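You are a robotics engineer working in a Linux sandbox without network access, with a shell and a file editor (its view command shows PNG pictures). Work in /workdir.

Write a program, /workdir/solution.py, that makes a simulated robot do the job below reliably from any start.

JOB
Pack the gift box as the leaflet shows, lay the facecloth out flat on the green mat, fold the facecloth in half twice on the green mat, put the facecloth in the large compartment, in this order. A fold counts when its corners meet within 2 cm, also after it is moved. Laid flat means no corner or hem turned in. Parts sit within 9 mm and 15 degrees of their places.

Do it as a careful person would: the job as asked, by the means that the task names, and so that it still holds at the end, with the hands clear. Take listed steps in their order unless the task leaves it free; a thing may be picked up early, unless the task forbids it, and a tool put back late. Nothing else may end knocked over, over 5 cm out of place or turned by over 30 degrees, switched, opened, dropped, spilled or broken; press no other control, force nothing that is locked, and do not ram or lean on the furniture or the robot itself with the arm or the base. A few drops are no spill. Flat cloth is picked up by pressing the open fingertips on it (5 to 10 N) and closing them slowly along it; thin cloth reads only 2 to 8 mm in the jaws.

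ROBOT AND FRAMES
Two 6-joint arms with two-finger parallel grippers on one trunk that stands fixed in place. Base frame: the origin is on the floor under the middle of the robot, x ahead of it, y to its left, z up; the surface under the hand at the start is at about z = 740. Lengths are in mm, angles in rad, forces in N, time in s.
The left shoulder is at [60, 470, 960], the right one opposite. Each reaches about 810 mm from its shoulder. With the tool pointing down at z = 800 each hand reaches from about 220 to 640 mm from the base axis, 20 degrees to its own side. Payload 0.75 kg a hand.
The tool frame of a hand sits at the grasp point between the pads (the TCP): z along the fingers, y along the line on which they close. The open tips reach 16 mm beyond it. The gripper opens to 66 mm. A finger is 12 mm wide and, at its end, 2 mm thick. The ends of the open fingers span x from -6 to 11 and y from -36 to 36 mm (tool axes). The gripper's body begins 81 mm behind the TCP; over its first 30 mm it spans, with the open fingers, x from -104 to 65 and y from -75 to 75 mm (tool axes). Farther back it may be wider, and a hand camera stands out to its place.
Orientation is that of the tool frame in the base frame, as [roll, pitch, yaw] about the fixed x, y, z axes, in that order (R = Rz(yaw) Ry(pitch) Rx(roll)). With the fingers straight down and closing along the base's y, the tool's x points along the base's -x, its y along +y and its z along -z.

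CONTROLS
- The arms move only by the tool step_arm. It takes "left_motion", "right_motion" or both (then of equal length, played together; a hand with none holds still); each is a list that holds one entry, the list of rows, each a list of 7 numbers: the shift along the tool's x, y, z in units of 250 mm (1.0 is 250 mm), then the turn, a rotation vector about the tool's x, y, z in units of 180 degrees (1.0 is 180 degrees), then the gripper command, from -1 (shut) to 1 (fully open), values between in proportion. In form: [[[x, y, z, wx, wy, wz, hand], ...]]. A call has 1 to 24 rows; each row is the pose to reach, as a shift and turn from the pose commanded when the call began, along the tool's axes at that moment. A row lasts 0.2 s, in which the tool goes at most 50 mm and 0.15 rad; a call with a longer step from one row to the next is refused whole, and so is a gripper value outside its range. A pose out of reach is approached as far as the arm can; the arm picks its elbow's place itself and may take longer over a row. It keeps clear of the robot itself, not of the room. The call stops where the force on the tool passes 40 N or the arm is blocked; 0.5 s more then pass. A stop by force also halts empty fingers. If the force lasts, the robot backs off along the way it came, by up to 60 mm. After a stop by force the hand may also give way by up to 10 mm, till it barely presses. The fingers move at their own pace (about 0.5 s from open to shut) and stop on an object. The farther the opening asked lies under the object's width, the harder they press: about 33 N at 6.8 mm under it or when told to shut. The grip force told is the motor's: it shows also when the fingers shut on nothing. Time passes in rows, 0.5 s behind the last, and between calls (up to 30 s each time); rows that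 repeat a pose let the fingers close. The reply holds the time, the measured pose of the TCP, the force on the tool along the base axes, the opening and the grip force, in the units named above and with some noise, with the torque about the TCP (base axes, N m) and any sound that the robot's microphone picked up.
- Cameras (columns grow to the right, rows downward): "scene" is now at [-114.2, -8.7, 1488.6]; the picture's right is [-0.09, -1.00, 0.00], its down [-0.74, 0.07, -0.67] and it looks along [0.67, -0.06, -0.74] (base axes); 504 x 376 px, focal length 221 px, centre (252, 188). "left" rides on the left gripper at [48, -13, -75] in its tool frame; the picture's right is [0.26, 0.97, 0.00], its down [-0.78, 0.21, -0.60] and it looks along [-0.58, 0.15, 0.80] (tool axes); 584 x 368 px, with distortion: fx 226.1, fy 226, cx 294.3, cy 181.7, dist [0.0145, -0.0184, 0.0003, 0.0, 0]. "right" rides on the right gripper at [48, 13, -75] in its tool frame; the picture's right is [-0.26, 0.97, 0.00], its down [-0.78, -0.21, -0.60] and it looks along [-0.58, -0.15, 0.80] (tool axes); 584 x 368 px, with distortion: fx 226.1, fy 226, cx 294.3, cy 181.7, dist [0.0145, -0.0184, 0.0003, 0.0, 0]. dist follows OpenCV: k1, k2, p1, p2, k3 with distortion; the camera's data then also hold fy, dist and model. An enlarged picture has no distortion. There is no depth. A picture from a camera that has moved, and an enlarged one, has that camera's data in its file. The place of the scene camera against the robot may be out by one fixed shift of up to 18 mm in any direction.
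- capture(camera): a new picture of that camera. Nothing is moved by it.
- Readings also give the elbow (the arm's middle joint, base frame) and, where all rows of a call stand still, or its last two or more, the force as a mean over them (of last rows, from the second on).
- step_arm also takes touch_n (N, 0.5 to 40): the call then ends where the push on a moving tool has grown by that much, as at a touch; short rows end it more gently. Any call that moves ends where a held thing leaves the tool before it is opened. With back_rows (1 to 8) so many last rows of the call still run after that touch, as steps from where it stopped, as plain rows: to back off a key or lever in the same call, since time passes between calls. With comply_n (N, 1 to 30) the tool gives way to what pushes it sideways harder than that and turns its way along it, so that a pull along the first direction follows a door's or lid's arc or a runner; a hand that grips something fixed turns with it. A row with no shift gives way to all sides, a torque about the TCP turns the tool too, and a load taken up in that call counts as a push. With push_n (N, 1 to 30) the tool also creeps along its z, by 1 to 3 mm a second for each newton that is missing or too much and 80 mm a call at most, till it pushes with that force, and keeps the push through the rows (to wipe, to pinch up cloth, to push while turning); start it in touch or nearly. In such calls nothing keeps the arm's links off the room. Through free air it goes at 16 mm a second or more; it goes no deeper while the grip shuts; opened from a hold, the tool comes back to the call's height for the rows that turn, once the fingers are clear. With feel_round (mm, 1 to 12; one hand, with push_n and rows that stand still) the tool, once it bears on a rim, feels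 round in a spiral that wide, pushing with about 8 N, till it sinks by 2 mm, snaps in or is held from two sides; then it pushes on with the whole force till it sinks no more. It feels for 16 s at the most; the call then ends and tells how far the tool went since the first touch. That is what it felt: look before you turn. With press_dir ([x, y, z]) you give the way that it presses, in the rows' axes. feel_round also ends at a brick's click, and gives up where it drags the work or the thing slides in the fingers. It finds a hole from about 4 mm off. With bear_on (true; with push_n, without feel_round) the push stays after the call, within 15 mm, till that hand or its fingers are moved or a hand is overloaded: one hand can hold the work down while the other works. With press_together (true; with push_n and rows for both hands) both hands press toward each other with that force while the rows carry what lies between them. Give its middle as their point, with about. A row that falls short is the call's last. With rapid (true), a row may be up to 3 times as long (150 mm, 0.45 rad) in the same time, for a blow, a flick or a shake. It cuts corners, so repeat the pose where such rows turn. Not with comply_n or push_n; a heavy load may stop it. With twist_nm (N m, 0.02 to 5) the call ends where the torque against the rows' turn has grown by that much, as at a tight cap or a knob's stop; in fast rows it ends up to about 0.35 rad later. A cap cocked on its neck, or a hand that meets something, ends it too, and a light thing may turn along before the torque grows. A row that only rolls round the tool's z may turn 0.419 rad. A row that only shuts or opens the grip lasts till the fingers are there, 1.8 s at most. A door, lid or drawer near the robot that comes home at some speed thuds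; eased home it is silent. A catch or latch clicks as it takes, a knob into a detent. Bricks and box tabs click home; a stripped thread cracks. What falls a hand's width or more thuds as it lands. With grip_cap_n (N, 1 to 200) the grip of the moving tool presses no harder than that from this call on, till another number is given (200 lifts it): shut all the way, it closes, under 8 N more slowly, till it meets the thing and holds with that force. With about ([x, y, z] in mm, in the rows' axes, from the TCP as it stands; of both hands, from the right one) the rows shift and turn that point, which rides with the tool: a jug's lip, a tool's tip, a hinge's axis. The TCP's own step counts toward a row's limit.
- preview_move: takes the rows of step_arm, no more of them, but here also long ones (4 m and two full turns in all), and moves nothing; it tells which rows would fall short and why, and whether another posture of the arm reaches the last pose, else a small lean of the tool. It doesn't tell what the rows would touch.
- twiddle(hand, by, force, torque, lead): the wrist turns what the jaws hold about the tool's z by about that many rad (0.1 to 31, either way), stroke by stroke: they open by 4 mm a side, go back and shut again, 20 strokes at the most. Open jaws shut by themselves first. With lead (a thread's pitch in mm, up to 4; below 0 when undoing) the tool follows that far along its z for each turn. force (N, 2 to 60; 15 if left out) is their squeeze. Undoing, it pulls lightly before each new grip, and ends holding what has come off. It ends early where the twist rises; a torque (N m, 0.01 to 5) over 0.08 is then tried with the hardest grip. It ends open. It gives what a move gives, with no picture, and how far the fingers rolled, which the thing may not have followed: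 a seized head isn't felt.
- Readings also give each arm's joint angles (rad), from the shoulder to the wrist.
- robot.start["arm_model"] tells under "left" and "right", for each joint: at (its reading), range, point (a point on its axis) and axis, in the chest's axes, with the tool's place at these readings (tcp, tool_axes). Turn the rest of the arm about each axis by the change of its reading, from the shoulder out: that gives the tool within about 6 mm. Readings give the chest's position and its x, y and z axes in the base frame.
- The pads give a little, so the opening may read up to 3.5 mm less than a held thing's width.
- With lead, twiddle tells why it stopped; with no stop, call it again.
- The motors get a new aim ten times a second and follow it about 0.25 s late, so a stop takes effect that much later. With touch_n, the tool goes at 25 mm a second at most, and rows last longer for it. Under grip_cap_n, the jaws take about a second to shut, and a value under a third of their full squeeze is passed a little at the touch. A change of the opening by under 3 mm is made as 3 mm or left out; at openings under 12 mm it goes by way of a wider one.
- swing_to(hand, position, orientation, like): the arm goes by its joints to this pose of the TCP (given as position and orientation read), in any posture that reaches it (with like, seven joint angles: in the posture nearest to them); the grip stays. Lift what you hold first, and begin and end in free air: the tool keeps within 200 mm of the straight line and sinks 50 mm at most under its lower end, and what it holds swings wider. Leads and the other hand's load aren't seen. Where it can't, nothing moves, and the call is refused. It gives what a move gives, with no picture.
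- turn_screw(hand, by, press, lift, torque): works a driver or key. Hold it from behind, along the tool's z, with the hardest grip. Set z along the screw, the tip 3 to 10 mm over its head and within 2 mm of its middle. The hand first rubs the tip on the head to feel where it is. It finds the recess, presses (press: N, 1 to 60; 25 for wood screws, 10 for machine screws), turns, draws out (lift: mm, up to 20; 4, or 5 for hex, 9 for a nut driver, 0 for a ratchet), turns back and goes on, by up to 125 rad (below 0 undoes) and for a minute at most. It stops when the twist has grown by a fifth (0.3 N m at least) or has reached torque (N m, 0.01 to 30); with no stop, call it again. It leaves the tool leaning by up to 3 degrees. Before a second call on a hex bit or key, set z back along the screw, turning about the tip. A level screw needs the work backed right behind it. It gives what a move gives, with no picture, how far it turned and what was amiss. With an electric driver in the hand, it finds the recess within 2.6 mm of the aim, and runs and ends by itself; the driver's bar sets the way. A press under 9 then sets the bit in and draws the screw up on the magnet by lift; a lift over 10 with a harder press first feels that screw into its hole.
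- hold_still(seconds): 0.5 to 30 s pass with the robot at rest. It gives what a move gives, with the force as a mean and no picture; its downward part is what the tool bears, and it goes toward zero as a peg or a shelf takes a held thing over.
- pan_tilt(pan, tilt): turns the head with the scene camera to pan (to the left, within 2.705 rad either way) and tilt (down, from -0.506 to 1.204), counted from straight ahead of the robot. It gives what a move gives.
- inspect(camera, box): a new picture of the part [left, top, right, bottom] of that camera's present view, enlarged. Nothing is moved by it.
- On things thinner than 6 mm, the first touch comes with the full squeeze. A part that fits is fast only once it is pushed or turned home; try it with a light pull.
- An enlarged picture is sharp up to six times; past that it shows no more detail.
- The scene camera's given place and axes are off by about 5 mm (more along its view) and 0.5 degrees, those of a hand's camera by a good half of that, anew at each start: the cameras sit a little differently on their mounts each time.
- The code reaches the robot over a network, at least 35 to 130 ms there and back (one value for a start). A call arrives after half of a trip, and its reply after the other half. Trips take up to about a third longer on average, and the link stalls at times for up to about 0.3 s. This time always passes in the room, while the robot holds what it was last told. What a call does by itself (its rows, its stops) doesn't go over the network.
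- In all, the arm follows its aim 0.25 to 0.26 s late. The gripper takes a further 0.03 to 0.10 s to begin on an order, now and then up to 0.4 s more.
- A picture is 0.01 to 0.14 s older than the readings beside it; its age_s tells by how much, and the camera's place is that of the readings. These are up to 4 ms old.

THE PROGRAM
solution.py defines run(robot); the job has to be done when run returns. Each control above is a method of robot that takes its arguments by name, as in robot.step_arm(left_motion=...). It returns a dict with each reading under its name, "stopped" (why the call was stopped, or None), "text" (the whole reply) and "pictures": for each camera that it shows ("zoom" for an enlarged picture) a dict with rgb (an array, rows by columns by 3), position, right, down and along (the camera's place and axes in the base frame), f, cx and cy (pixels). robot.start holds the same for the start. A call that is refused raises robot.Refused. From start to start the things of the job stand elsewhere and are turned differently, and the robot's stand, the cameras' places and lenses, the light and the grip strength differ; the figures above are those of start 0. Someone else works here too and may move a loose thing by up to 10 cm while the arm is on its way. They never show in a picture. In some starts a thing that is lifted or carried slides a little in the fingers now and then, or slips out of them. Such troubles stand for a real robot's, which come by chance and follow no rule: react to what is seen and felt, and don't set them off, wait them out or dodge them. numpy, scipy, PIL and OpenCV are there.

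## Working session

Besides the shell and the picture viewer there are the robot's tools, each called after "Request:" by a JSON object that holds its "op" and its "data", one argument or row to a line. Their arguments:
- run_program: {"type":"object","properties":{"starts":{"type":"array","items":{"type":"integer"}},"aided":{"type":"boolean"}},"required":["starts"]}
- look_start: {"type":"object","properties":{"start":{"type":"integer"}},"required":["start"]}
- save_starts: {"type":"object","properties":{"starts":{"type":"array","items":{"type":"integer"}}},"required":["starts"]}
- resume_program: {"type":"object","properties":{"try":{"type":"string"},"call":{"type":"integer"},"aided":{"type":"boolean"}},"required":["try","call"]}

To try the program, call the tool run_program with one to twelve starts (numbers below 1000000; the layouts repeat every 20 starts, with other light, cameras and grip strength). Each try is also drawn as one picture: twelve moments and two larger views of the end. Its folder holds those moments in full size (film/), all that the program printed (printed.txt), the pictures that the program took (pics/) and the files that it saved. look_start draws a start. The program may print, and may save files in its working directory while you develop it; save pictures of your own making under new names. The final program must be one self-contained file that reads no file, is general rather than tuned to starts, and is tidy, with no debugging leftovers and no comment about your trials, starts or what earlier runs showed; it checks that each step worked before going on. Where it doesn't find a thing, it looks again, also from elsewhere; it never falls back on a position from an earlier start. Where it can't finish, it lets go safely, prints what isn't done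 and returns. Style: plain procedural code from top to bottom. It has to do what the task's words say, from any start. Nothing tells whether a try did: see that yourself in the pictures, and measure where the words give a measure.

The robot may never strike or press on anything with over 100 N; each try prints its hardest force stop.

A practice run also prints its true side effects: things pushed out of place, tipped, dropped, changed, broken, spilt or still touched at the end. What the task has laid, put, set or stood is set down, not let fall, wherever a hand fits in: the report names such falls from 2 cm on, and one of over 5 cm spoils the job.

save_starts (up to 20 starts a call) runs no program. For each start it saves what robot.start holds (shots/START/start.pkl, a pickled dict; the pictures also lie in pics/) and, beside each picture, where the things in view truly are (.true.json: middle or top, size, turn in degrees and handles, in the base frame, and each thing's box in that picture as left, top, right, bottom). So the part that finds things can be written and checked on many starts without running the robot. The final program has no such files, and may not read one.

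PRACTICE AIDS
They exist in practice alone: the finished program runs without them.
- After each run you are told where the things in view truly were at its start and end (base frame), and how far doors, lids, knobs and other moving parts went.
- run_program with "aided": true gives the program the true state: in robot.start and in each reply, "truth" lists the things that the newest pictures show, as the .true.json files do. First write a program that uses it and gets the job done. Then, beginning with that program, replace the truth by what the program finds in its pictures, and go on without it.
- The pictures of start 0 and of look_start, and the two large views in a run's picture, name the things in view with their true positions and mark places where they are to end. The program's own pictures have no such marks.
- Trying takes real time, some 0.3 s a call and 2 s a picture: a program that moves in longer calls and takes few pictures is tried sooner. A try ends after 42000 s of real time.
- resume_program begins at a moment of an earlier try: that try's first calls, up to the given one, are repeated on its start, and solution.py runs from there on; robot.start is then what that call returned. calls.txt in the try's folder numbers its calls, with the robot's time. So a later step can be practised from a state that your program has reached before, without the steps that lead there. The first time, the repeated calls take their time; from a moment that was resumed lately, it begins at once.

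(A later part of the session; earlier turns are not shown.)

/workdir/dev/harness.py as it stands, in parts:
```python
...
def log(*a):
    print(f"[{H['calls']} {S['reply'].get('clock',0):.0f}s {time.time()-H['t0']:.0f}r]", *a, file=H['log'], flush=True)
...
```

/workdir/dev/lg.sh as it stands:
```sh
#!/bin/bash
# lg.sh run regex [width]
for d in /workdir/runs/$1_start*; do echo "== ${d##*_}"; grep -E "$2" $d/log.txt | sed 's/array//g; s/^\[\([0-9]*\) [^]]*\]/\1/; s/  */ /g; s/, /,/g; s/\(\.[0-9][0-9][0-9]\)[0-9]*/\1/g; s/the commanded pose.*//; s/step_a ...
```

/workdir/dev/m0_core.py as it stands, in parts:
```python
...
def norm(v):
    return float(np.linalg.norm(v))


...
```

```bash
cd /workdir
dev/lg.sh 041 'STACK|PULLED|TURNED|LAID|TAKE|fold poses|ACCEPT' 200
```

```text
== start0
209 ACCEPT 1.0 [[131,-144,3],[-151,-150,3],[119,144,3],[-167,135,4]]
210 fold poses {'right': ([425.5,-30.1,760. ,93. ,-0. ,0. ]),'left': ([412.8,216.4,760. ,-87. ,0. ,-0. ])} 92.966
229 STACK1 True a 3 b 2 sR -2 sL -3 [[-138,-148,3],[-141,-146,8],[-144,139,4],[-146,142,10]]
244 TAKE left 6.3 stayed 0.0 53.668 38.814 [[-138,-147,3],[-141,-141,8],[-139,106,59],[-145,113,82]]
246 PULLED [[-154,-45,3],[-157,-39,8],[-144,224,12],[-149,232,35]]
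250 TURNED [[-154,-45,3],[-157,-39,8],[-146,-23,42],[-145,-14,46]] [344. 73.2 774.9 -0.8 0.2 36. ] [-0.8 2.8 -2.2]
255 STACK2 True 3d 24 xy 20 [[-154,-45,3],[-158,-42,7],[-152,-50,17],[-153,-30,22]]
272 TAKE right 11.1 stayed 0.0 51.493 43.146 [[-138,-17,66],[-148,-20,74],[-153,-24,98],[-155,0,108]]
277 LAID [[-125,-56,8],[-132,-59,19],[-145,-34,44],[-140,-56,45]]
281 STACK3 True 3d 31 xy 24 [[-136,-67,2],[-145,-65,6],[-142,-66,19],[-147,-46,22]]
464 ACCEPT 1.0 [[126,-141,3],[-159,-154,6],[117,146,3],[-166,121,14]]
465 fold poses {'right': ([420.9,-33.6,760. ,92.3,-0. ,0. ]),'left': ([410.8,215.2,760. ,-87.7,0. ,-0. ])} 92.331
484 STACK1 True a -13 b -3 sR 11 sL 16 [[-139,-146,8],[-126,-157,11],[-144,142,3],[-141,126,20]]
499 TAKE left 6.3 stayed 0.0 52.861 35.392 [[-140,-145,8],[-128,-150,12],[-128,119,60],[-143,100,95]]
501 PULLED [[-154,-44,8],[-142,-48,12],[-135,237,12],[-151,222,45]]
506 TURNED [[-154,-44,8],[-142,-49,12],[-147,-36,22],[-138,8,42]] [345.2 69.2 775.4 -0.7 -0.3 33. ] [0.2 0.8 3.6]
511 STACK2 True 3d 19 xy 15 [[-154,-44,6],[-142,-52,11],[-150,-40,13],[-148,-40,24]]
526 TAKE right 11.4 stayed 0.0 52.484 45.756 [[-142,-10,69],[-132,-8,73],[-147,-10,103],[-144,-1,118]]
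531 LAID [[-132,-48,16],[-124,-42,21],[-136,-37,47],[-137,-22,58]]
535 STACK3 True 3d 26 xy 21 [[-139,-65,3],[-125,-77,5],[-137,-63,10],[-136,-59,21]]
 cloth = flatten_cloth(); log('ACCEPT',lies_open(),stack()); ckpt('fine%d' % k); out.append(back_end(cloth,'',k))
== start11
407 ACCEPT 0.98 [[127,-113,8],[-158,-139,10],[100,172,3],[-177,137,13]]
408 fold poses {'right': ([427.6,-16.7,760. ,94. ,-0. ,0. ]),'left': ([410.5,226.2,760. ,-86. ,0. ,-0. ])} 94.021
426 STACK1 True a -25 b 0 sR 18 sL 14 [[-159,-136,3],[-134,-154,16],[-143,148,7],[-143,134,15]]
440 TAKE left 6.5 stayed 0.0 54.513 36.635 [[-159,-136,3],[-134,-152,17],[-121,121,56],[-145,108,90]]
442 PULLED [[-166,-39,3],[-142,-53,17],[-122,239,5],[-145,228,37]]
446 TURNED [[-166,-39,3],[-142,-53,15],[-164,-32,20],[-146,16,43]] [342.2 68.6 774.9 -8.3 1.7 36. ] [0. 0.3 0.9]
450 STACK2 True 3d 33 xy 32 [[-166,-38,3],[-166,-33,9],[-144,-56,16],[-168,-36,20]]
467 TAKE right 10.6 stayed 0.0 50.307 43.994 [[-136,-14,56],[-166,-11,93],[-143,-23,106],[-168,-6,107]]
472 LAID [[-118,-52,4],[-136,-47,44],[-139,-37,55],[-112,-42,62]]
476 STACK3 True 3d 33 xy 33 [[-134,-65,2],[-137,-61,8],[-109,-77,13],[-137,-60,16]]
 cloth = flatten_cloth(); log('ACCEPT',lies_open(),stack()); ckpt('fine%d' % k); out.append(back_end(cloth,'',k))
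== start14
242 ACCEPT 0.99 [[121,-169,3],[-164,-138,5],[134,119,3],[-144,138,17]]
243 fold poses {'right': ([420.1,-51.5,760. ,84. ,0. ,0. ]),'left': ([445.8,192.5,760. ,-96. ,-0. ,-0. ])} 84.004
261 STACK1 True a -14 b -1 sR 6 sL 4 [[-147,-148,4],[-133,-154,12],[-142,138,3],[-141,134,19]]
275 TAKE left 4.8 stayed 0.0 55.655 34.964 [[-147,-147,4],[-134,-153,12],[-127,113,77],[-147,95,93]]
277 PULLED [[-157,-51,4],[-148,-46,13],[-138,233,26],[-149,228,42]]
282 TURNED [[-157,-50,3],[-148,-47,12],[-156,-42,17],[-145,-30,27]] [352.3 56. 775.9 -4.7 1.7 30. ] [-0.5 1. -2.3]
286 STACK2 True 3d 29 xy 20 [[-157,-50,3],[-149,-50,11],[-155,-45,12],[-149,-32,24]]
303 TAKE right 10.5 stayed 0.0 54.716 46.823 [[-132,-26,65],[-147,-27,98],[-152,-23,100],[-146,-1,110]]
308 LAID [[-113,-61,14],[-129,-50,44],[-134,-47,46],[-129,-28,46]]
312 STACK3 True 3d 34 xy 28 [[-134,-72,3],[-131,-66,10],[-137,-60,12],[-134,-44,22]]
414 ACCEPT 0.99 [[-175,-140,3],[101,-174,3],[-157,144,3],[129,114,4]]
415 fold poses {'right': ([407.6,-46.6,760. ,83. ,0. ,0. ]),'left': ([437.1,194.3,760. ,-97. ,-0. ,-0. ])} 83.004
434 STACK1 True a 5 b 3 sR -3 sL -4 [[-140,-147,4],[-145,-144,9],[-139,140,3],[-142,144,8]]
449 TAKE left 8.7 stayed 0.0 54.387 35.859 [[-140,-147,4],[-145,-143,9],[-117,117,50],[-131,127,72]]
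451 PULLED [[-151,-42,4],[-156,-36,9],[-123,241,0],[-138,250,22]]
456 TURNED [[-151,-41,4],[-156,-37,9],[-147,-38,44],[-132,16,45]] [357.5 66.8 775.4 -4.9 1.8 32.9] [-0.1 -0.5 4.8]
460 STACK2 True 3d 18 xy 14 [[-151,-41,4],[-156,-37,9],[-150,-50,15],[-149,-36,21]]
477 TAKE right 10.5 stayed 0.0 53.000 47.885 [[-126,-13,66],[-140,-19,71],[-148,-23,103],[-147,3,118]]
482 LAID [[-112,-47,9],[-120,-55,18],[-136,-40,57],[-131,-9,59]]
486 STACK3 True 3d 22 xy 16 [[-132,-59,2],[-140,-63,8],[-133,-64,15],[-136,-48,21]]
 cloth = flatten_cloth(); log('ACCEPT',lies_open(),stack()); ckpt('fine%d' % k); out.append(back_end(cloth,'',k))
== start6
113 ACCEPT 0.98 [[131,-131,3],[-153,-140,4],[111,157,3],[-174,134,11]]
114 fold poses {'right': ([419.4,56. ,761.1,93.3,-1. ,18. ]),'left': ([405.1,301.5,760. ,-86.7,0. ,-0. ])} 93.332
133 STACK1 True a -24 b 2 sR 13 sL 10 [[-156,-140,4],[-132,-153,9],[-138,145,4],[-140,135,16]]
147 TAKE left 3.8 stayed 0.0 51.110 37.073 [[-156,-138,3],[-134,-147,9],[-106,119,39],[-134,124,79]]
149 PULLED [[-162,-27,4],[-142,-31,10],[-113,253,-1],[-138,251,34]]
153 TURNED [[-162,-27,4],[-142,-31,10],[-162,-20,31],[-186,165,-1]] [329.9 166.5 773.9 -5.5 3.2 41.9] [ 1.2 -0.3 0.9]
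157 STACK2 True 3d 203 xy 203 [[-163,-27,3],[-158,-24,9],[-143,-32,10],[-187,165,-1]]
 cloth = flatten_cloth(); log('ACCEPT',lies_open(),stack()); ckpt('fine%d' % k); out.append(back_end(cloth,'',k))
```

```bash
cd /workdir; rm -f v/a.png; python3 dev/sheet.py 041 'hem|fold1' 330 6; cat dev/sheet.py
```

```text
(1980, 984)
# usage: sheet.py runs(comma) tagregex width cols [starts]  -> v/a.png ; pictures from data.pkl
import sys,glob,pickle,re,numpy as np
from PIL import Image, ImageDraw
import os
if os.path.exists('/workdir/v/a.png'): os.remove('/workdir/v/a.png')
run,rx,w,cols=sys.argv[1],sys.argv[2],int(sys.argv[3]),int(sys.argv[4])
dirs=[d for r in run.split(',') for d in sorted(glob.glob(f'/workdir/runs/{r}_start*'),key=lambda d:int(re.findall(r'start(\d+)',d)[0]))]
if len(sys.argv)>5: dirs=[d for d in dirs if re.findall(r'start(\d+)',d)[0] in sys.argv[5].split(',')]
rows=[]
for d in dirs:
    try: D=pickle.load(open(d+'/data.pkl','rb'))
    except Exception: continue
    ims=[]
    for v in D['views']:
        if v['tag'] and re.fullmatch(rx,v['tag']):
            i=Image.fromarray(v['view']['rgb']); s=min(w/i.width,w*0.8/i.height); i=i.resize((int(i.width*s),int(i.height*s)),Image.LANCZOS)
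            ImageDraw.Draw(i).text((3,3),f"{d.split('start')[1]} {v['tag']} c{v['call']}",fill=(255,0,255)); ims.append(i)
    if ims: rows.append(ims)
if cols<0: flat=[i for r in rows for i in r]; cols=-cols; rows=[flat]
rows=[r[k:k+cols] for r in rows for k in range(0,len(r),cols)]
if not rows: rows=[[Image.new('RGB',(50,20))]]
hs=[max(i.height for i in r) for r in rows]
W=Image.new('RGB',(w*cols,sum(hs))); y=0
for r,h in zip(rows,hs):
    for k,i in enumerate(r): W.paste(i,(k*w,y))
    y+=h
W.save('/workdir/v/a.png'); print(W.size)
```

View /workdir/v/a.png

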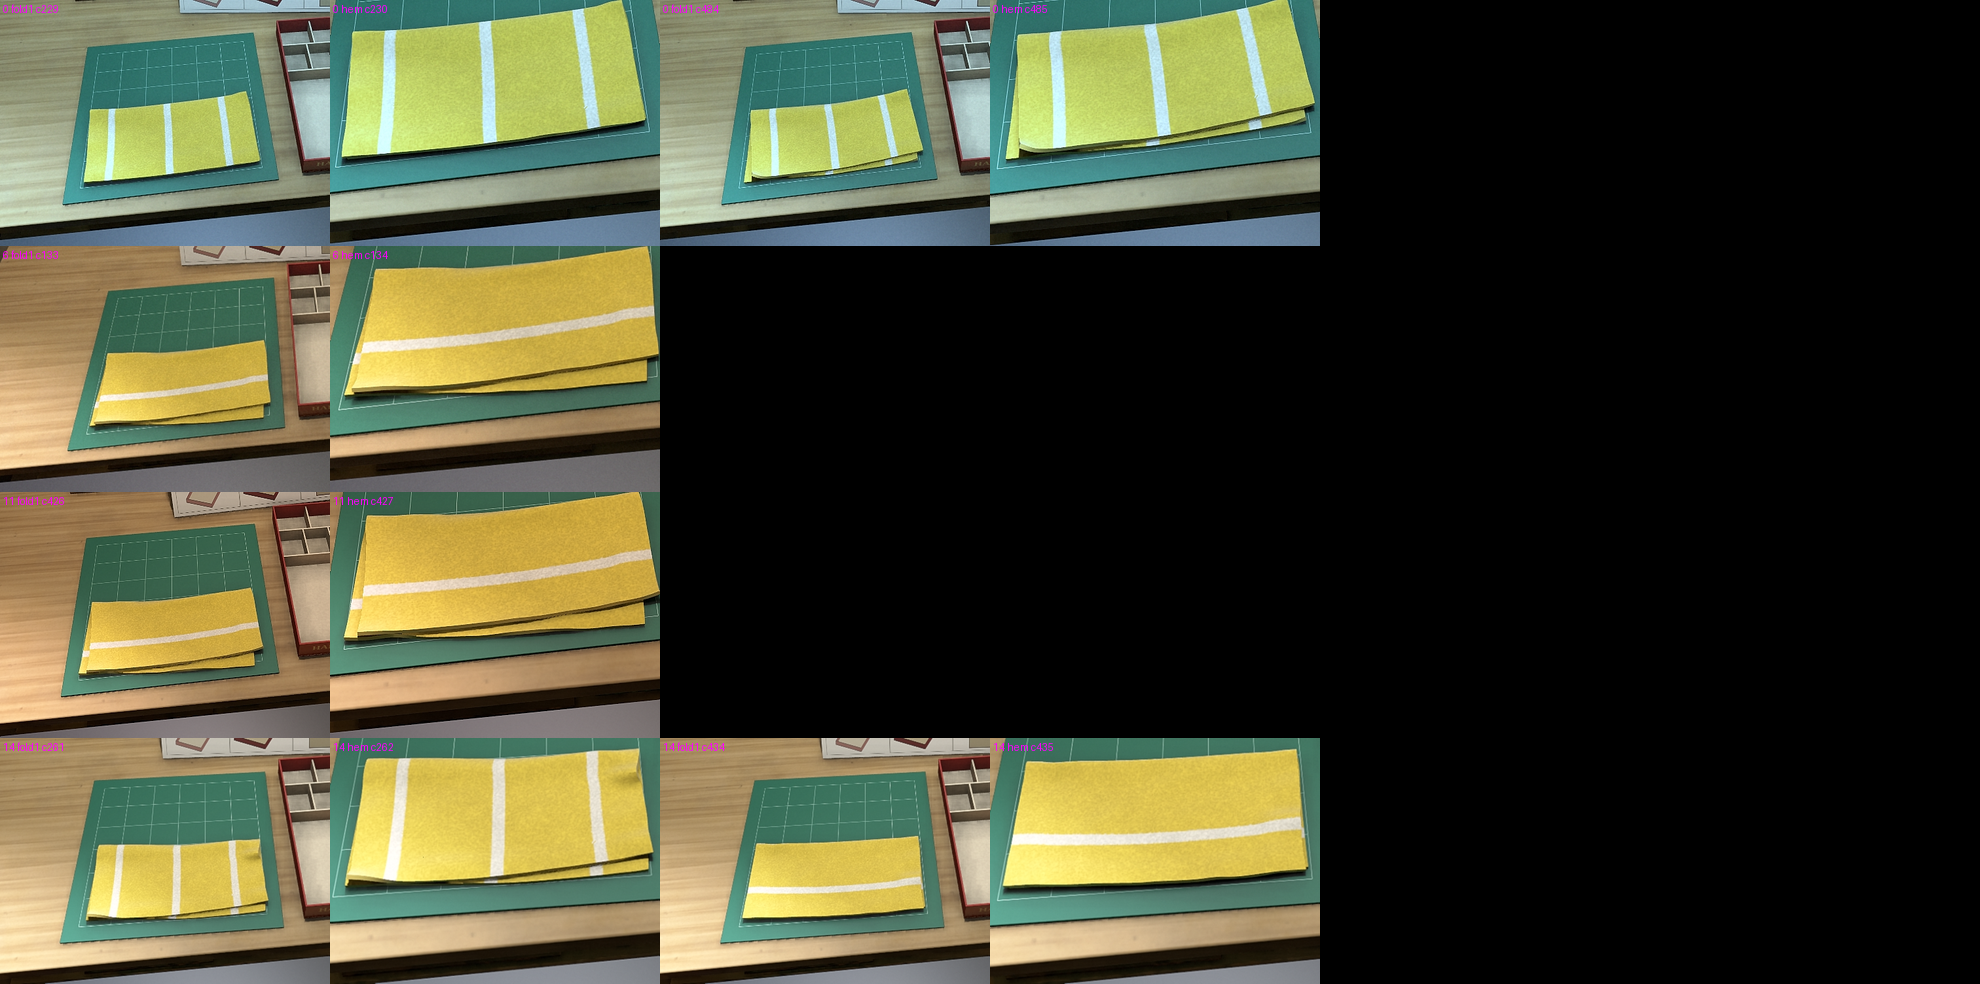

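```bash
cd /workdir; rm -f v/a.png; python3 dev/sheet.py 041 'fold2|packet|stowed|boxed' 330 6
```

```text
(1980, 1476)
```

View /workdir/v/a.png

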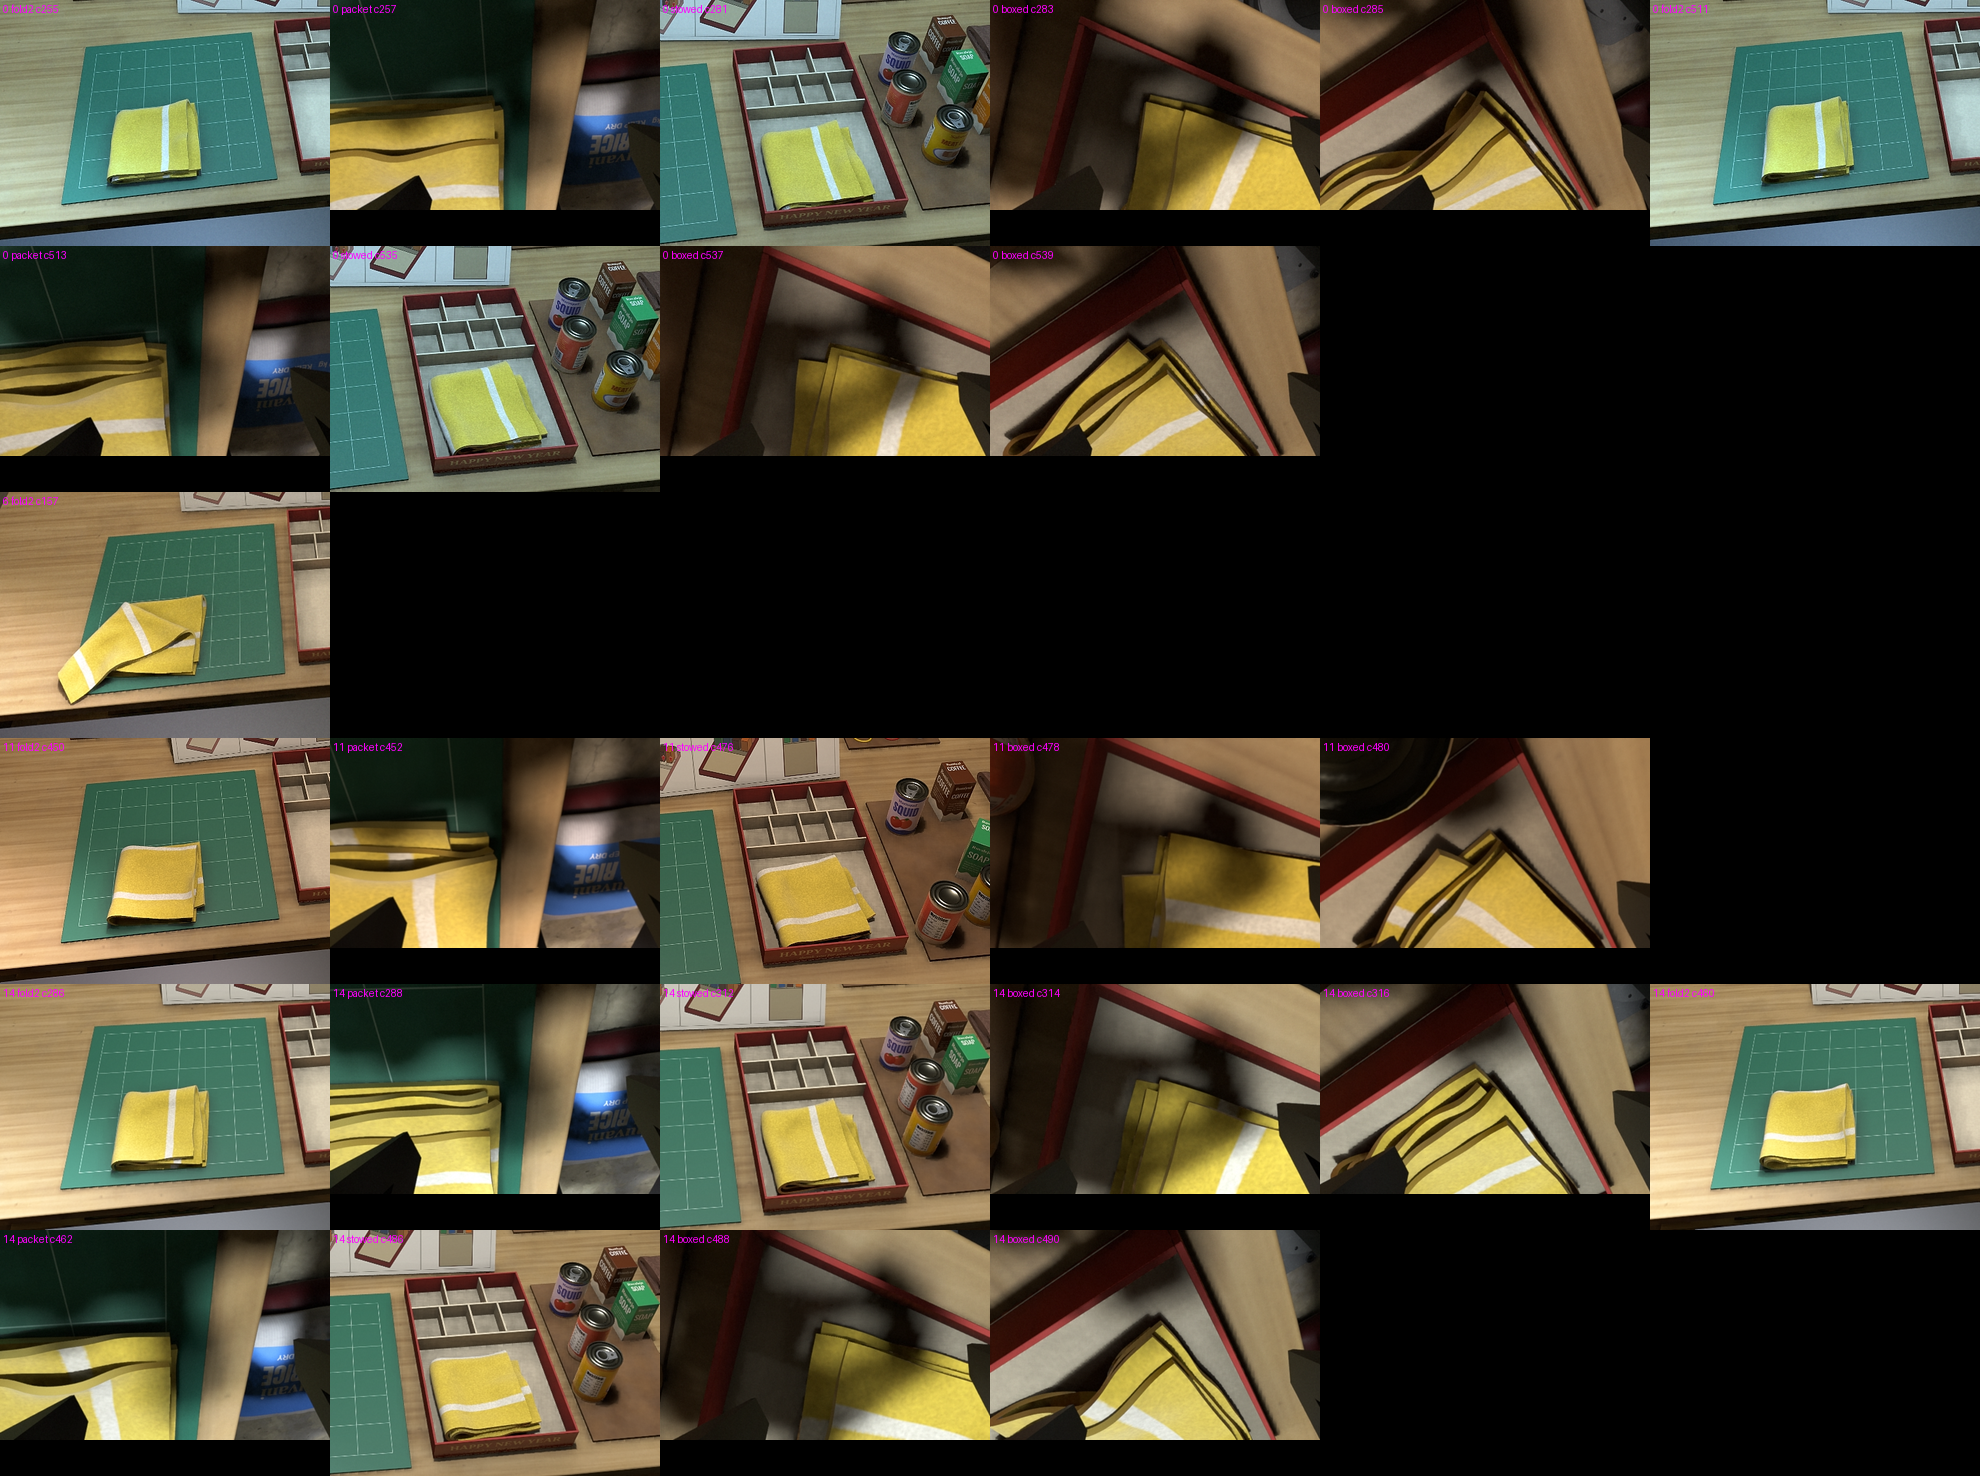

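```bash
cd /workdir; cat > dev/t33.py <<'E'
import re,glob,sys,numpy as np,ast
np.set_printoptions(precision=1,suppress=True)
for d in [d for r in sys.argv[1].split(',') for d in sorted(glob.glob(f'/workdir/runs/{r}_start*'))]:
    L=open(d+'/log.txt').read().split('\n'); c=None; P=None
    for i,l in enumerate(L):
        m=re.search(r'cloth flat (\[\[.*?\]\])',l)
        if m: c=np.array(ast.literal_eval(m.group(1)),float)
        if 'fold poses' in l:
            P=[np.array([float(x) for x in s.split(',')]) for s in re.findall(r'array\(\[(.*?)\]\)',l)]
            o=c[np.argsort(c[:,1])]; out=[]
            for pair,p in ((o[:2],P[0]),(o[2:],P[1])):
                n,f=pair[np.argsort(pair[:,0])]; u=(f-n)[:2]; ln=np.linalg.norm(u); u/=ln
                out.append('len %.0f from far %.1f off %.1f in %.0f zn %.0f'%(ln,(f[:2]-p[:2])@u,((n+f)[:2]/2-p[:2])@u,abs(np.cross(np.r_[u,0],np.r_[p[:2]-n[:2],0])[2]),n[2]-744))
            print(d[-12:],' | '.join(out))
            for k in L[i+1:i+12]:
                if 'STOP' in k or 'pinch ' in k and '->' not in k: print('     ',k[:150])
                if 'STACK1' in k: print('   =>',k[:70]); break
E
python3 dev/t33.py 041; cat dev/x20.py; grep -hE 'fold poses|STACK1' runs/03[789]_*/log.txt runs/040*/log.txt | cut -c1-200
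```

```text
s/041_start0 len 282 from far 148.7 off 7.6 in 20 zn 3 | len 287 from far 144.6 off 1.4 in 20 zn 4
      [214 384s 1040r] STOP step_arm stopped in row 1 (right hand): the held thing left the tool; the commanded pose is now the measured one
      [217 396s 1113r] pinch 3 [(4.2, 17.5, 0.9, 5.6), (4.2, 17.6, 1.5, 5.5)]
   => [229 419s 1195r] STACK1 True a 3 b 2 sR -2 sL -3 [[-138, -148, 3], [-1
s/041_start0 len 286 from far 149.2 off 6.3 in 18 zn 6 | len 284 from far 145.8 off 3.8 in 14 zn 14
      [469 830s 2470r] STOP step_arm stopped in row 3 (right hand): the held thing left the tool; the commanded pose is now the measured one
      [472 838s 2508r] pinch 3 [(4.5, 17.6, 1.9, 4.8), (4.2, 17.3, 1.7, 5.3)]
   => [484 865s 2588r] STACK1 True a -13 b -3 sR 11 sL 16 [[-139, -146, 8], 
/041_start11 len 286 from far 148.4 off 5.6 in 17 zn 10 | len 279 from far 140.0 off 0.5 in 21 zn 13
      [414 692s 2078r] pinch 3 [(4.6, 15.9, 9.8, 2.2), (4.9, 15.7, 14.7, 5.3)]
   => [426 714s 2150r] STACK1 True a -25 b 0 sR 18 sL 14 [[-159, -136, 3], [
/041_start14 len 286 from far 152.2 off 9.0 in 16 zn 5 | len 279 from far 141.0 off 1.4 in 20 zn 17
      [249 425s 1233r] pinch 3 [(4.8, 17.2, 9.5, 4.8), (4.5, 15.6, 12.1, 4.0)]
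   => [261 448s 1325r] STACK1 True a -14 b -1 sR 6 sL 4 [[-147, -148, 4], [-
/041_start14 len 279 from far 147.4 off 8.0 in 25 zn 3 | len 287 from far 144.7 off 1.2 in 18 zn 3
      [420 748s 2314r] STOP step_arm stopped in row 2 (left hand): the held thing left the tool; the commanded pose is now the measured one
      [422 758s 2366r] pinch 3 [(4.5, 17.8, 2.3, 4.9), (4.2, 17.6, 1.9, 4.7)]
   => [434 782s 2450r] STACK1 True a 5 b 3 sR -3 sL -4 [[-140, -147, 4], [-1
s/041_start6 len 284 from far 150.1 off 8.0 in 15 zn 4 | len 285 from far 143.5 off 0.9 in 21 zn 11
      [120 208s 541r] pinch 3 [(4.3, 18.4, 5.2, 5.5), (4.6, 17.6, 18.0, 4.5)]
   => [133 232s 630r] STACK1 True a -24 b 2 sR 13 sL 10 [[-156, -140, 4], [-
_play2 = send
def send(paths, widths, **options):
    r = _play2(paths, widths, **options)
    if H.get('trace'):
        t = {h: seen_from('mat', tips_now(h)) - (0, 0, MAT_TOP) for h in paths}
        low = min(p[2] for p in t.values()) < 40
        if low: H['tag'] = 'tr'; look_at(mat_corners(), 0); H['tag'] = None
        c = corners()
        log('T', *[(h[0], t[h], opening(h), np.round(S['reply'][h + '_ft_force']), round(float(np.degrees(tool_now(h)[2, 1])), 1)) for h in paths], stack() if low else '')
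    return r
def experiment(resumed):
    calib_or_resume(resumed); cloth = flat_log('before'); log(stack()); H['trace'] = True
    global move_pair
    mp = move_pair
    def move_pair(*a, **k): H['trace'] = False; return mp(*a, **k)
    ok = first_fold(cloth); let_go(*HANDS); park(*HANDS); cloth = flat_log('fold1'); log('STACK1', ok, stack())
[143 245s 518r] STACK1 True [[-143, -149, 5], [-148, -148, 11], [-144, 136, 3], [-141, 138, 19]]
[111 186s 1r] fold poses {'right': array([406. ,  68.1, 761. ,  74.6,   4. ,  14.5]), 'left': array([ 421.8,  318.1,  760. , -105.4,   -0. ,   -0. ])} 86.57070009675341
[130 222s 107r] STACK1 True [[-142, -146, 3], [-117, -162, 10], [-140, 142, 3], [-139, 122, 21]]
[111 186s 1r] fold poses {'right': array([406. ,  68.1, 761. ,  74.6,   4. ,  14.5]), 'left': array([ 421.8,  318.1,  760. , -105.4,   -0. ,   -0. ])} 86.57070009675341
[136 221s 107r] STACK1 True [[-152, -143, 3], [-123, -157, 13], [-132, 142, 3], [-133, 125, 23]]
[111 186s 1r] fold poses {'right': array([406. ,  68.1, 761. ,  74.6,   4. ,  14.5]), 'left': array([ 421.8,  318.1,  760. , -105.4,   -0. ,   -0. ])} 86.57070009675341
[136 233s 224r] STACK1 True [[-154, -143, 3], [-126, -157, 13], [-141, 144, 3], [-139, 126, 22]]
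```

```bash
cd /workdir
rm -f v/a.png; python3 dev/sheet.py 041 'edge|turn' 400 -5; dev/lg.sh 041 'scoop' 110
```

```text
(2000, 1192)
== start0
235 scoop probe 0.852 [-1. 0.8 -2.9] [-4.6,4.1,10.0]
236 scoop trial [-0.4 0.3 -0.4] [-2.2,0.9,-0.9]
237 scoop in [-10.3 -12.6 -0.7] [-6.0,16.4,14.9]
264 scoop probe 2.147 [-1.7 0.1 -4.1] [-3.3,-4.2,4.2]
265 scoop trial [-2.3 1.1 -2.3] [-3.9,-3.7,2.3]
266 scoop in [-2. 2.2 -3.1] [-3.7,-5.3,3.0]
490 scoop probe 0.624 [-1.1 -0. -2.6] [-4.1,2.4,5.8]
491 scoop trial [-0.7 -0.2 -0.6] [-1.9,0.3,-2.2]
492 scoop in [-8.1 -8.7 -1.1] [-1.9,8.4,8.5]
518 scoop probe 1.344 [-0.9 -0.4 -3.3] [-3.8,-5.9,5.5]
519 scoop trial [-0.4 0.6 0.1] [-3.1,-5.7,4.1]
520 scoop in [-1.9 0.8 -0.5] [-3.3,-4.9,3.2]
== start11
432 scoop probe 1.716 [-3. -1.7 -3.7] [-5.4,2.0,7.4]
433 scoop trial [-1.2 -0.7 -1.4] [-0.7,0.9,-4.2]
434 scoop in [-3.2 -0.8 -2.4] [-3.7,3.0,3.7]
458 CLOSE right 0 [331.1 28.1 773.3 -10.5 10. 54.1] scoop
459 scoop probe -0.237 [ 0.2 0.4 -1.8] [-4.3,-8.7,7.2]
459 CLOSE right 0 [331.7 31.4 773.9 -10.5 10. 54.1] scoop
460 scoop trial [-1. 0.8 -0.1] [-2.7,-5.6,3.7]
461 scoop in [-0.9 1.2 -0.6] [-2.6,-8.3,5.5]
== start14
266 scoop probe 0.629 [-1.3 -0.1 -2.6] [-4.0,3.9,7.7]
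267 scoop trial [-2.7 -0.1 -1.4] [-1.3,0.6,-2.8]
268 scoop in [-15.4 -17.2 -2.1] [-6.8,16.9,15.2]
294 CLOSE right -1 [344.8 16.9 773.3 -4.5 4.3 54.8] scoop
295 scoop probe 2.068 [-3. -2.2 -4.1] [-3.8,-5.8,5.8]
295 CLOSE right -1 [345.1 20.2 774.7 -4.5 4.3 54.8] scoop
296 scoop trial [-2.7 -2.3 -2.5] [-2.9,-4.1,2.2]
297 scoop in [-4.4 -1.9 -3.7] [-3.3,-4.7,1.9]
440 scoop probe 0.858 [-1.1 0.2 -2.9] [-4.3,4.3,6.5]
441 scoop trial [-0.8 -0.1 -0.8] [-1.3,1.3,-1.7]
442 scoop in [-3.6 -6.3 -1.3] [-4.1,3.9,3.7]
468 CLOSE right 4 [351.3 23.3 773.3 -3.3 3.1 54.9] scoop
469 scoop probe 1.992 [-1.4 -2.5 -4. ] [-4.4,-8.6,9.4]
470 scoop trial [-1. -2.3 -0.3] [-2.8,-4.4,3.0]
471 scoop in [-3.2 -2. -1.3] [-2.9,-5.9,1.5]
== start6
139 scoop probe 1.611 [-3.7 -0.9 -3.6] [-2.9,2.5,9.3]
140 scoop trial [-0.4 0.4 -0.2] [3.3,2.0,-2.9]
141 scoop in [-0.4 -0.6 -2. ] [-2.3,1.2,2.4]
```

View /workdir/v/a.png

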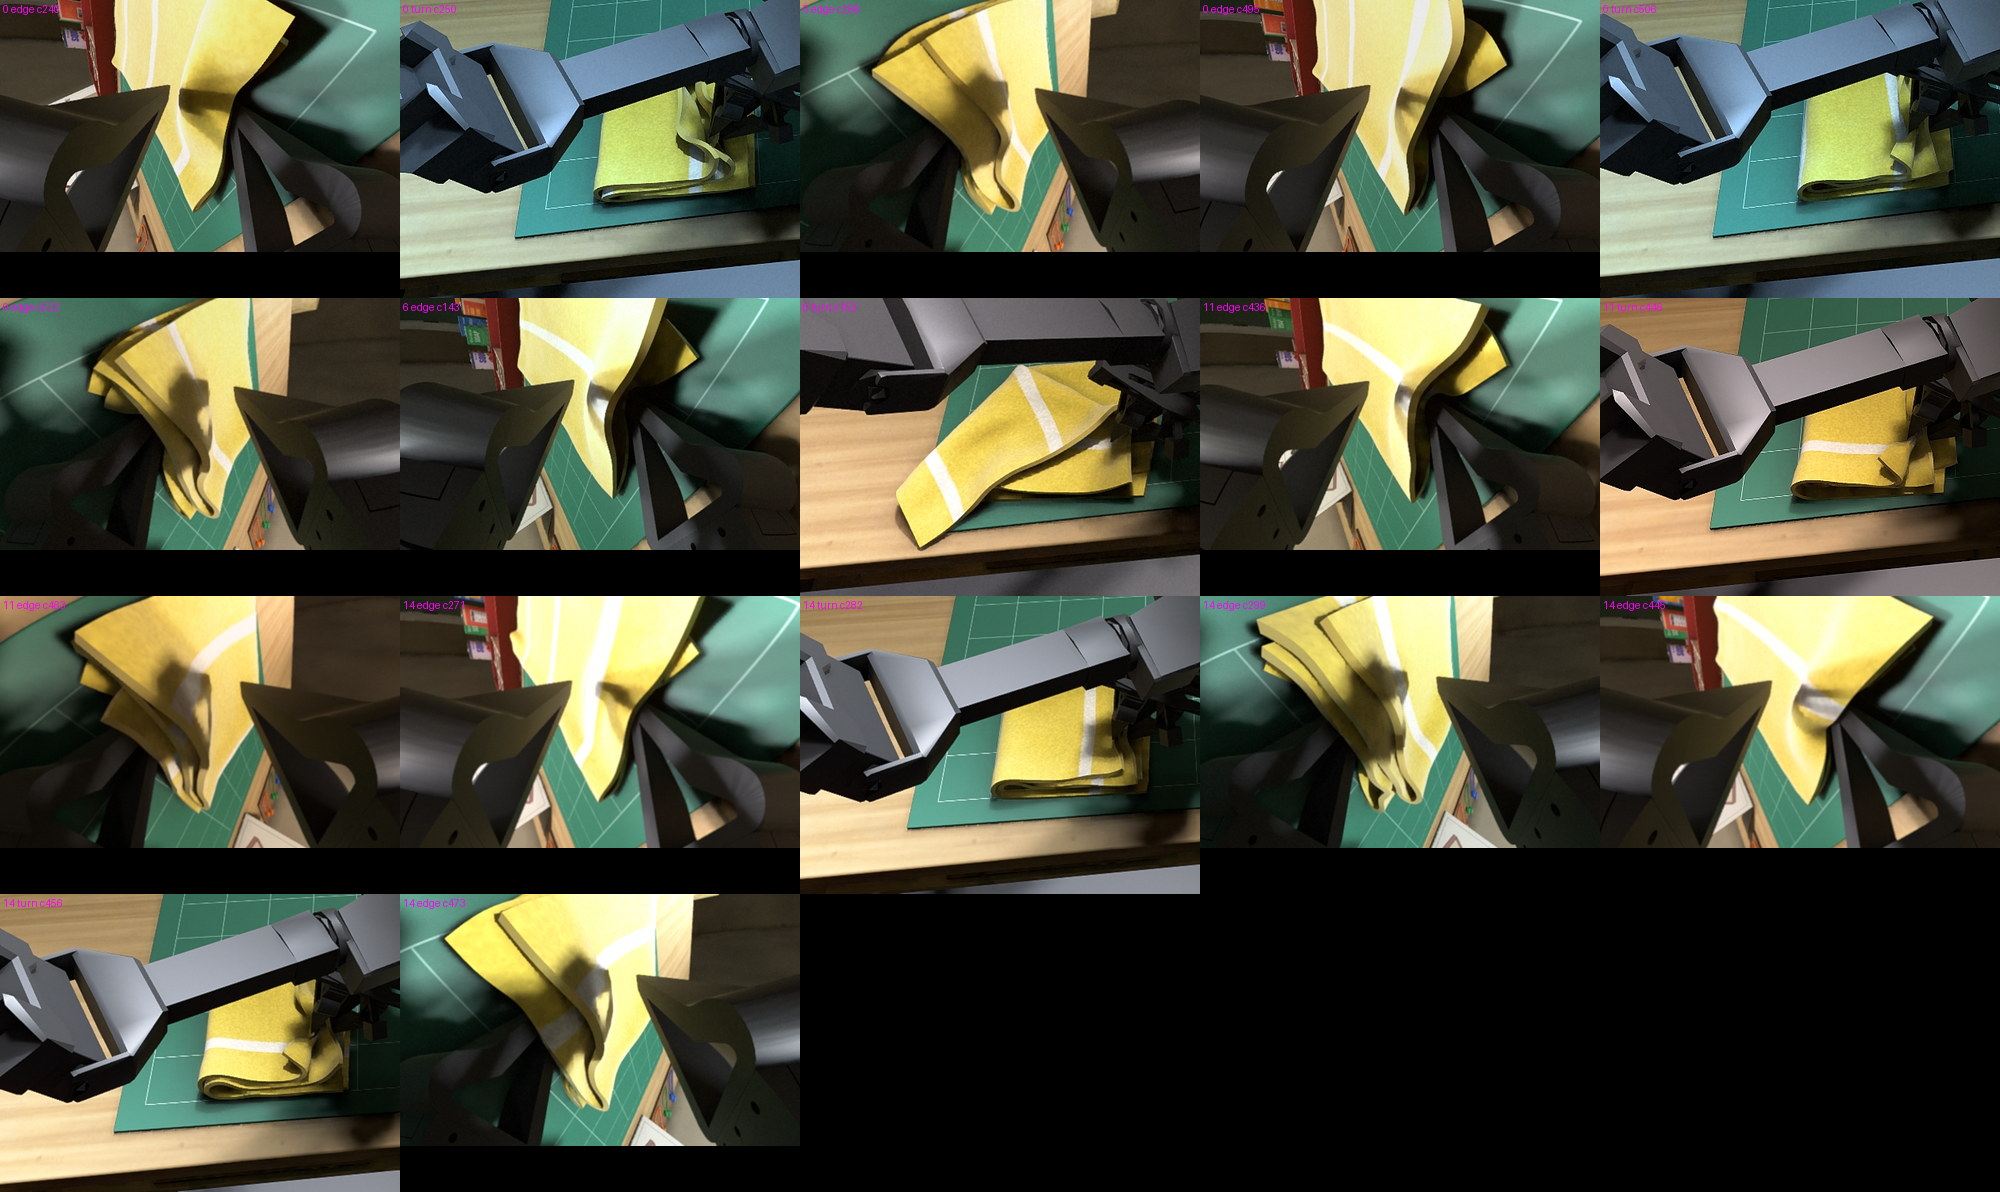

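```bash
cd /workdir; rm -f v/a.png; python3 dev/sheet.py 041 'flat|held' 250 -8; dev/lg.sh 041 ' flat area|LAY|stretch' 100 | sed 's/ flat area//; s/ bulge/ b/' | awk '{printf "%s; ", $0} /open|==/{print ""}'
```

```text
(2000, 1302)
== start0; 
41 0.234 hems [139.5 143.6 90.5 220.4] b 34 mid [ 3.6 -33.2] flat False open 0.21; 
81 stretch 404.628 382.599; 110 stretch 263 250.296; 115 LAY 0 [270. 258.] short [ 5.8 38.2]; 121 LAY 1 [265.1 225.5] short [-3. 10.1]; 126 0.892 hems [278.6 291.7 278.6 230.4] b 32 mid [-16.2 16.8] flat False open 0.87; 
165 stretch 411.775 391.129; 194 stretch 253.782 239.889; 199 LAY 0 [270. 258.] short [32.7 34.5]; 204 LAY 1 [242.2 228.7] short [-1.4 -9.5]; 209 1.022 hems [286.3 288.1 289.3 285. ] b 6 mid [-14.2 -3.2] flat True open 1.0; 
222 stretch 269.697 260.796; 304 0.228 hems [ 94.7 158.2 117. 134. ] b 37 mid [-77.8 -77.9] flat False open 0.18; 
351 stretch 375.007 359.814; 376 stretch 261.039 247.460; 381 LAY 0 [270. 258.] short [12.9 40.6]; 386 LAY 1 [259. 223.5] short [-2.6 11.6]; 391 0.909 hems [265.6 290.8 285.5 242.7] b 16 mid [-13.6 14.1] flat False open 0.9; 
430 stretch 414.242 393.448; 454 stretch 299 282.384; 459 LAY 0 [270. 258.] short [ 1.6 -4.8]; 464 1.018 hems [277.5 287.5 288.6 288.4] b 7 mid [-17.3 -4.9] flat True open 1.0; 
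477 stretch 268.137 260.278; 561 0.351 hems [158.5 198.2 151.2 127.6] b 35 mid [-41.4 -42.6] flat False open 0.34; 
== start11; 
41 0.303 hems [139. 135.5 91. 223.4] b 46 mid [-38.5 -30.1] flat False open 0.28; 
72 stretch 307.773 309.901; 81 0.305 hems [158.5 225.1 72.2 200.6] b 22 mid [-10. 10.] flat False open 0.3; 
122 stretch 378.382 370.770; 159 stretch 249.711 241.942; 164 LAY 0 [270. 258.] short [ 3.3 117.1]; 169 0.691 hems [245.8 279.7 275. 197.5] b 48 mid [-47. 32.2] flat False open 0.66; 
230 stretch 402.856 379.167; 261 stretch 261.543 248.963; 266 LAY 0 [270. 258.] short [ 53.9 139.2]; 271 0.530 hems [272.1 286.5 367.9 7.6] b 32 mid [-77.8 42.5] flat False open 0.5; 
310 stretch 407.821 385.198; 334 stretch 263 255.186; 339 LAY 0 [270. 258.] short [10. 3.8]; 344 0.953 hems [275.9 265. 279.1 275.2] b 25 mid [-24.7 0.4] flat False open 0.93; 
376 stretch 415.080 392.327; 397 stretch 259.624 241.633; 402 LAY 0 [270. 258.] short [ 8.4 -8. ]; 407 0.997 hems [277.2 278.9 284.7 291.1] b 8 mid [-21.2 12.4] flat True open 0.98; 
419 stretch 270.441 261.768; 499 0.237 hems [186.9 103.3 174.8 73. ] b 49 mid [-54.1 -53.9] flat False open 0.21; 
== start14; 
41 0.246 hems [142.7 157. 96.6 204.1] b 37 mid [ 41.6 -16.4] flat False open 0.22; 
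127 stretch 402.357 378.338; 148 stretch 242.510 233.669; 153 LAY 0 [270. 258.] short [ 6. 31.4]; 159 LAY 1 [264.9 231.3] short [-4.4 2. ]; 164 0.980 hems [274.4 285.7 287. 284.6] b 12 mid [-16.7 -8.7] flat False open 0.96; 
199 stretch 412.649 391.779; 221 stretch 244.451 236.691; 226 LAY 0 [270. 258.] short [18.4 4.9]; 231 LAY 1 [254.4 253.8] short [ 3.4 -18. ]; 237 LAY 2 [251.5 269.1] short [-13.3 -6.8]; 242 1.015 hems [275.1 282.6 289.9 290.5] b 7 mid [ -9.2 -14.1] flat True open 0.99; 
254 stretch 274.172 258.590; 335 0.350 hems [134.3 185. 79.1 200.9] b 55 mid [-58. -37.7] flat False open 0.31; 
375 stretch 389.150 381.777; 398 stretch 273.387 257.267; 403 LAY 0 [270. 258.] short [ 35.3 -15.5]; 409 LAY 1 [240. 271.2] short [-8.9 11.6]; 414 1.007 hems [284.3 290.5 288.5 281.2] b 7 mid [-22.2 -11.4] flat True open 0.99; 
427 stretch 266.626 255.494; 509 0.317 hems [ 92.4 188.3 149.1 164.4] b 41 mid [-24. -60.2] flat False open 0.28; 
== start6; 
41 0.263 hems [152.6 143.8 82.1 245.3] b 36 mid [30.2 25.1] flat False open 0.24; 
79 stretch 407.857 385.358; 102 stretch 248.685 240.645; 107 LAY 0 [270. 258.] short [ 2.1 -10.5]; 113 0.994 hems [277.3 288.2 289.4 286.6] b 10 mid [-14. 5.7] flat True open 0.98; 
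125 stretch 270.424 260.297; 159 0.386 hems [196.8 192.6 146.6 162.5] b 38 mid [-88.3 67.2] flat False open 0.36; 
175 0.385 hems [199.3 192. 147.7 162.7] b 39 mid [-88.8 66.9] flat False open 0.36; 
222 stretch 322.334 309.794; 244 stretch 263 247.685; 249 LAY 0 [270. 258.] short [ 51.3 139.6]; 255 0.613 hems [281.4 226.7 287.1 98.4] b 31 mid [-83.8 1.5] flat False open 0.6; 
292 stretch 410.830 388.788; 328 stretch 241.260 233.096; 333 LAY 0 [270. 258.] short [127. 127.]; 339 0.437 hems [297.8 78.1 325.1 20.1] b 106 mid [-103.8 57.5] flat False open 0.42; 
381 stretch 393.981 386.459; 416 stretch 231.646 222.684; 421 LAY 0 [270. 258.] short [36.8 28.8]; 426 LAY 1 [238.7 233.6] short [2.6 1.1]; 432 0.827 hems [267.2 231.8 286.7 252.1] b 11 mid [0.7 1.5] flat False open 0.82; 
551 stretch 388.413 381.210; 580 stretch 229.148 220.071; 585 LAY 0 [270. 258.] short [ 3.1 29.2]; 592 LAY 1 [267.4 233.2] short [1.5 6.5]; 598 0.879 hems [231.2 283.6 287.2 257.2] b 25 mid [-13.7 9.7] flat False open 0.87; 
```

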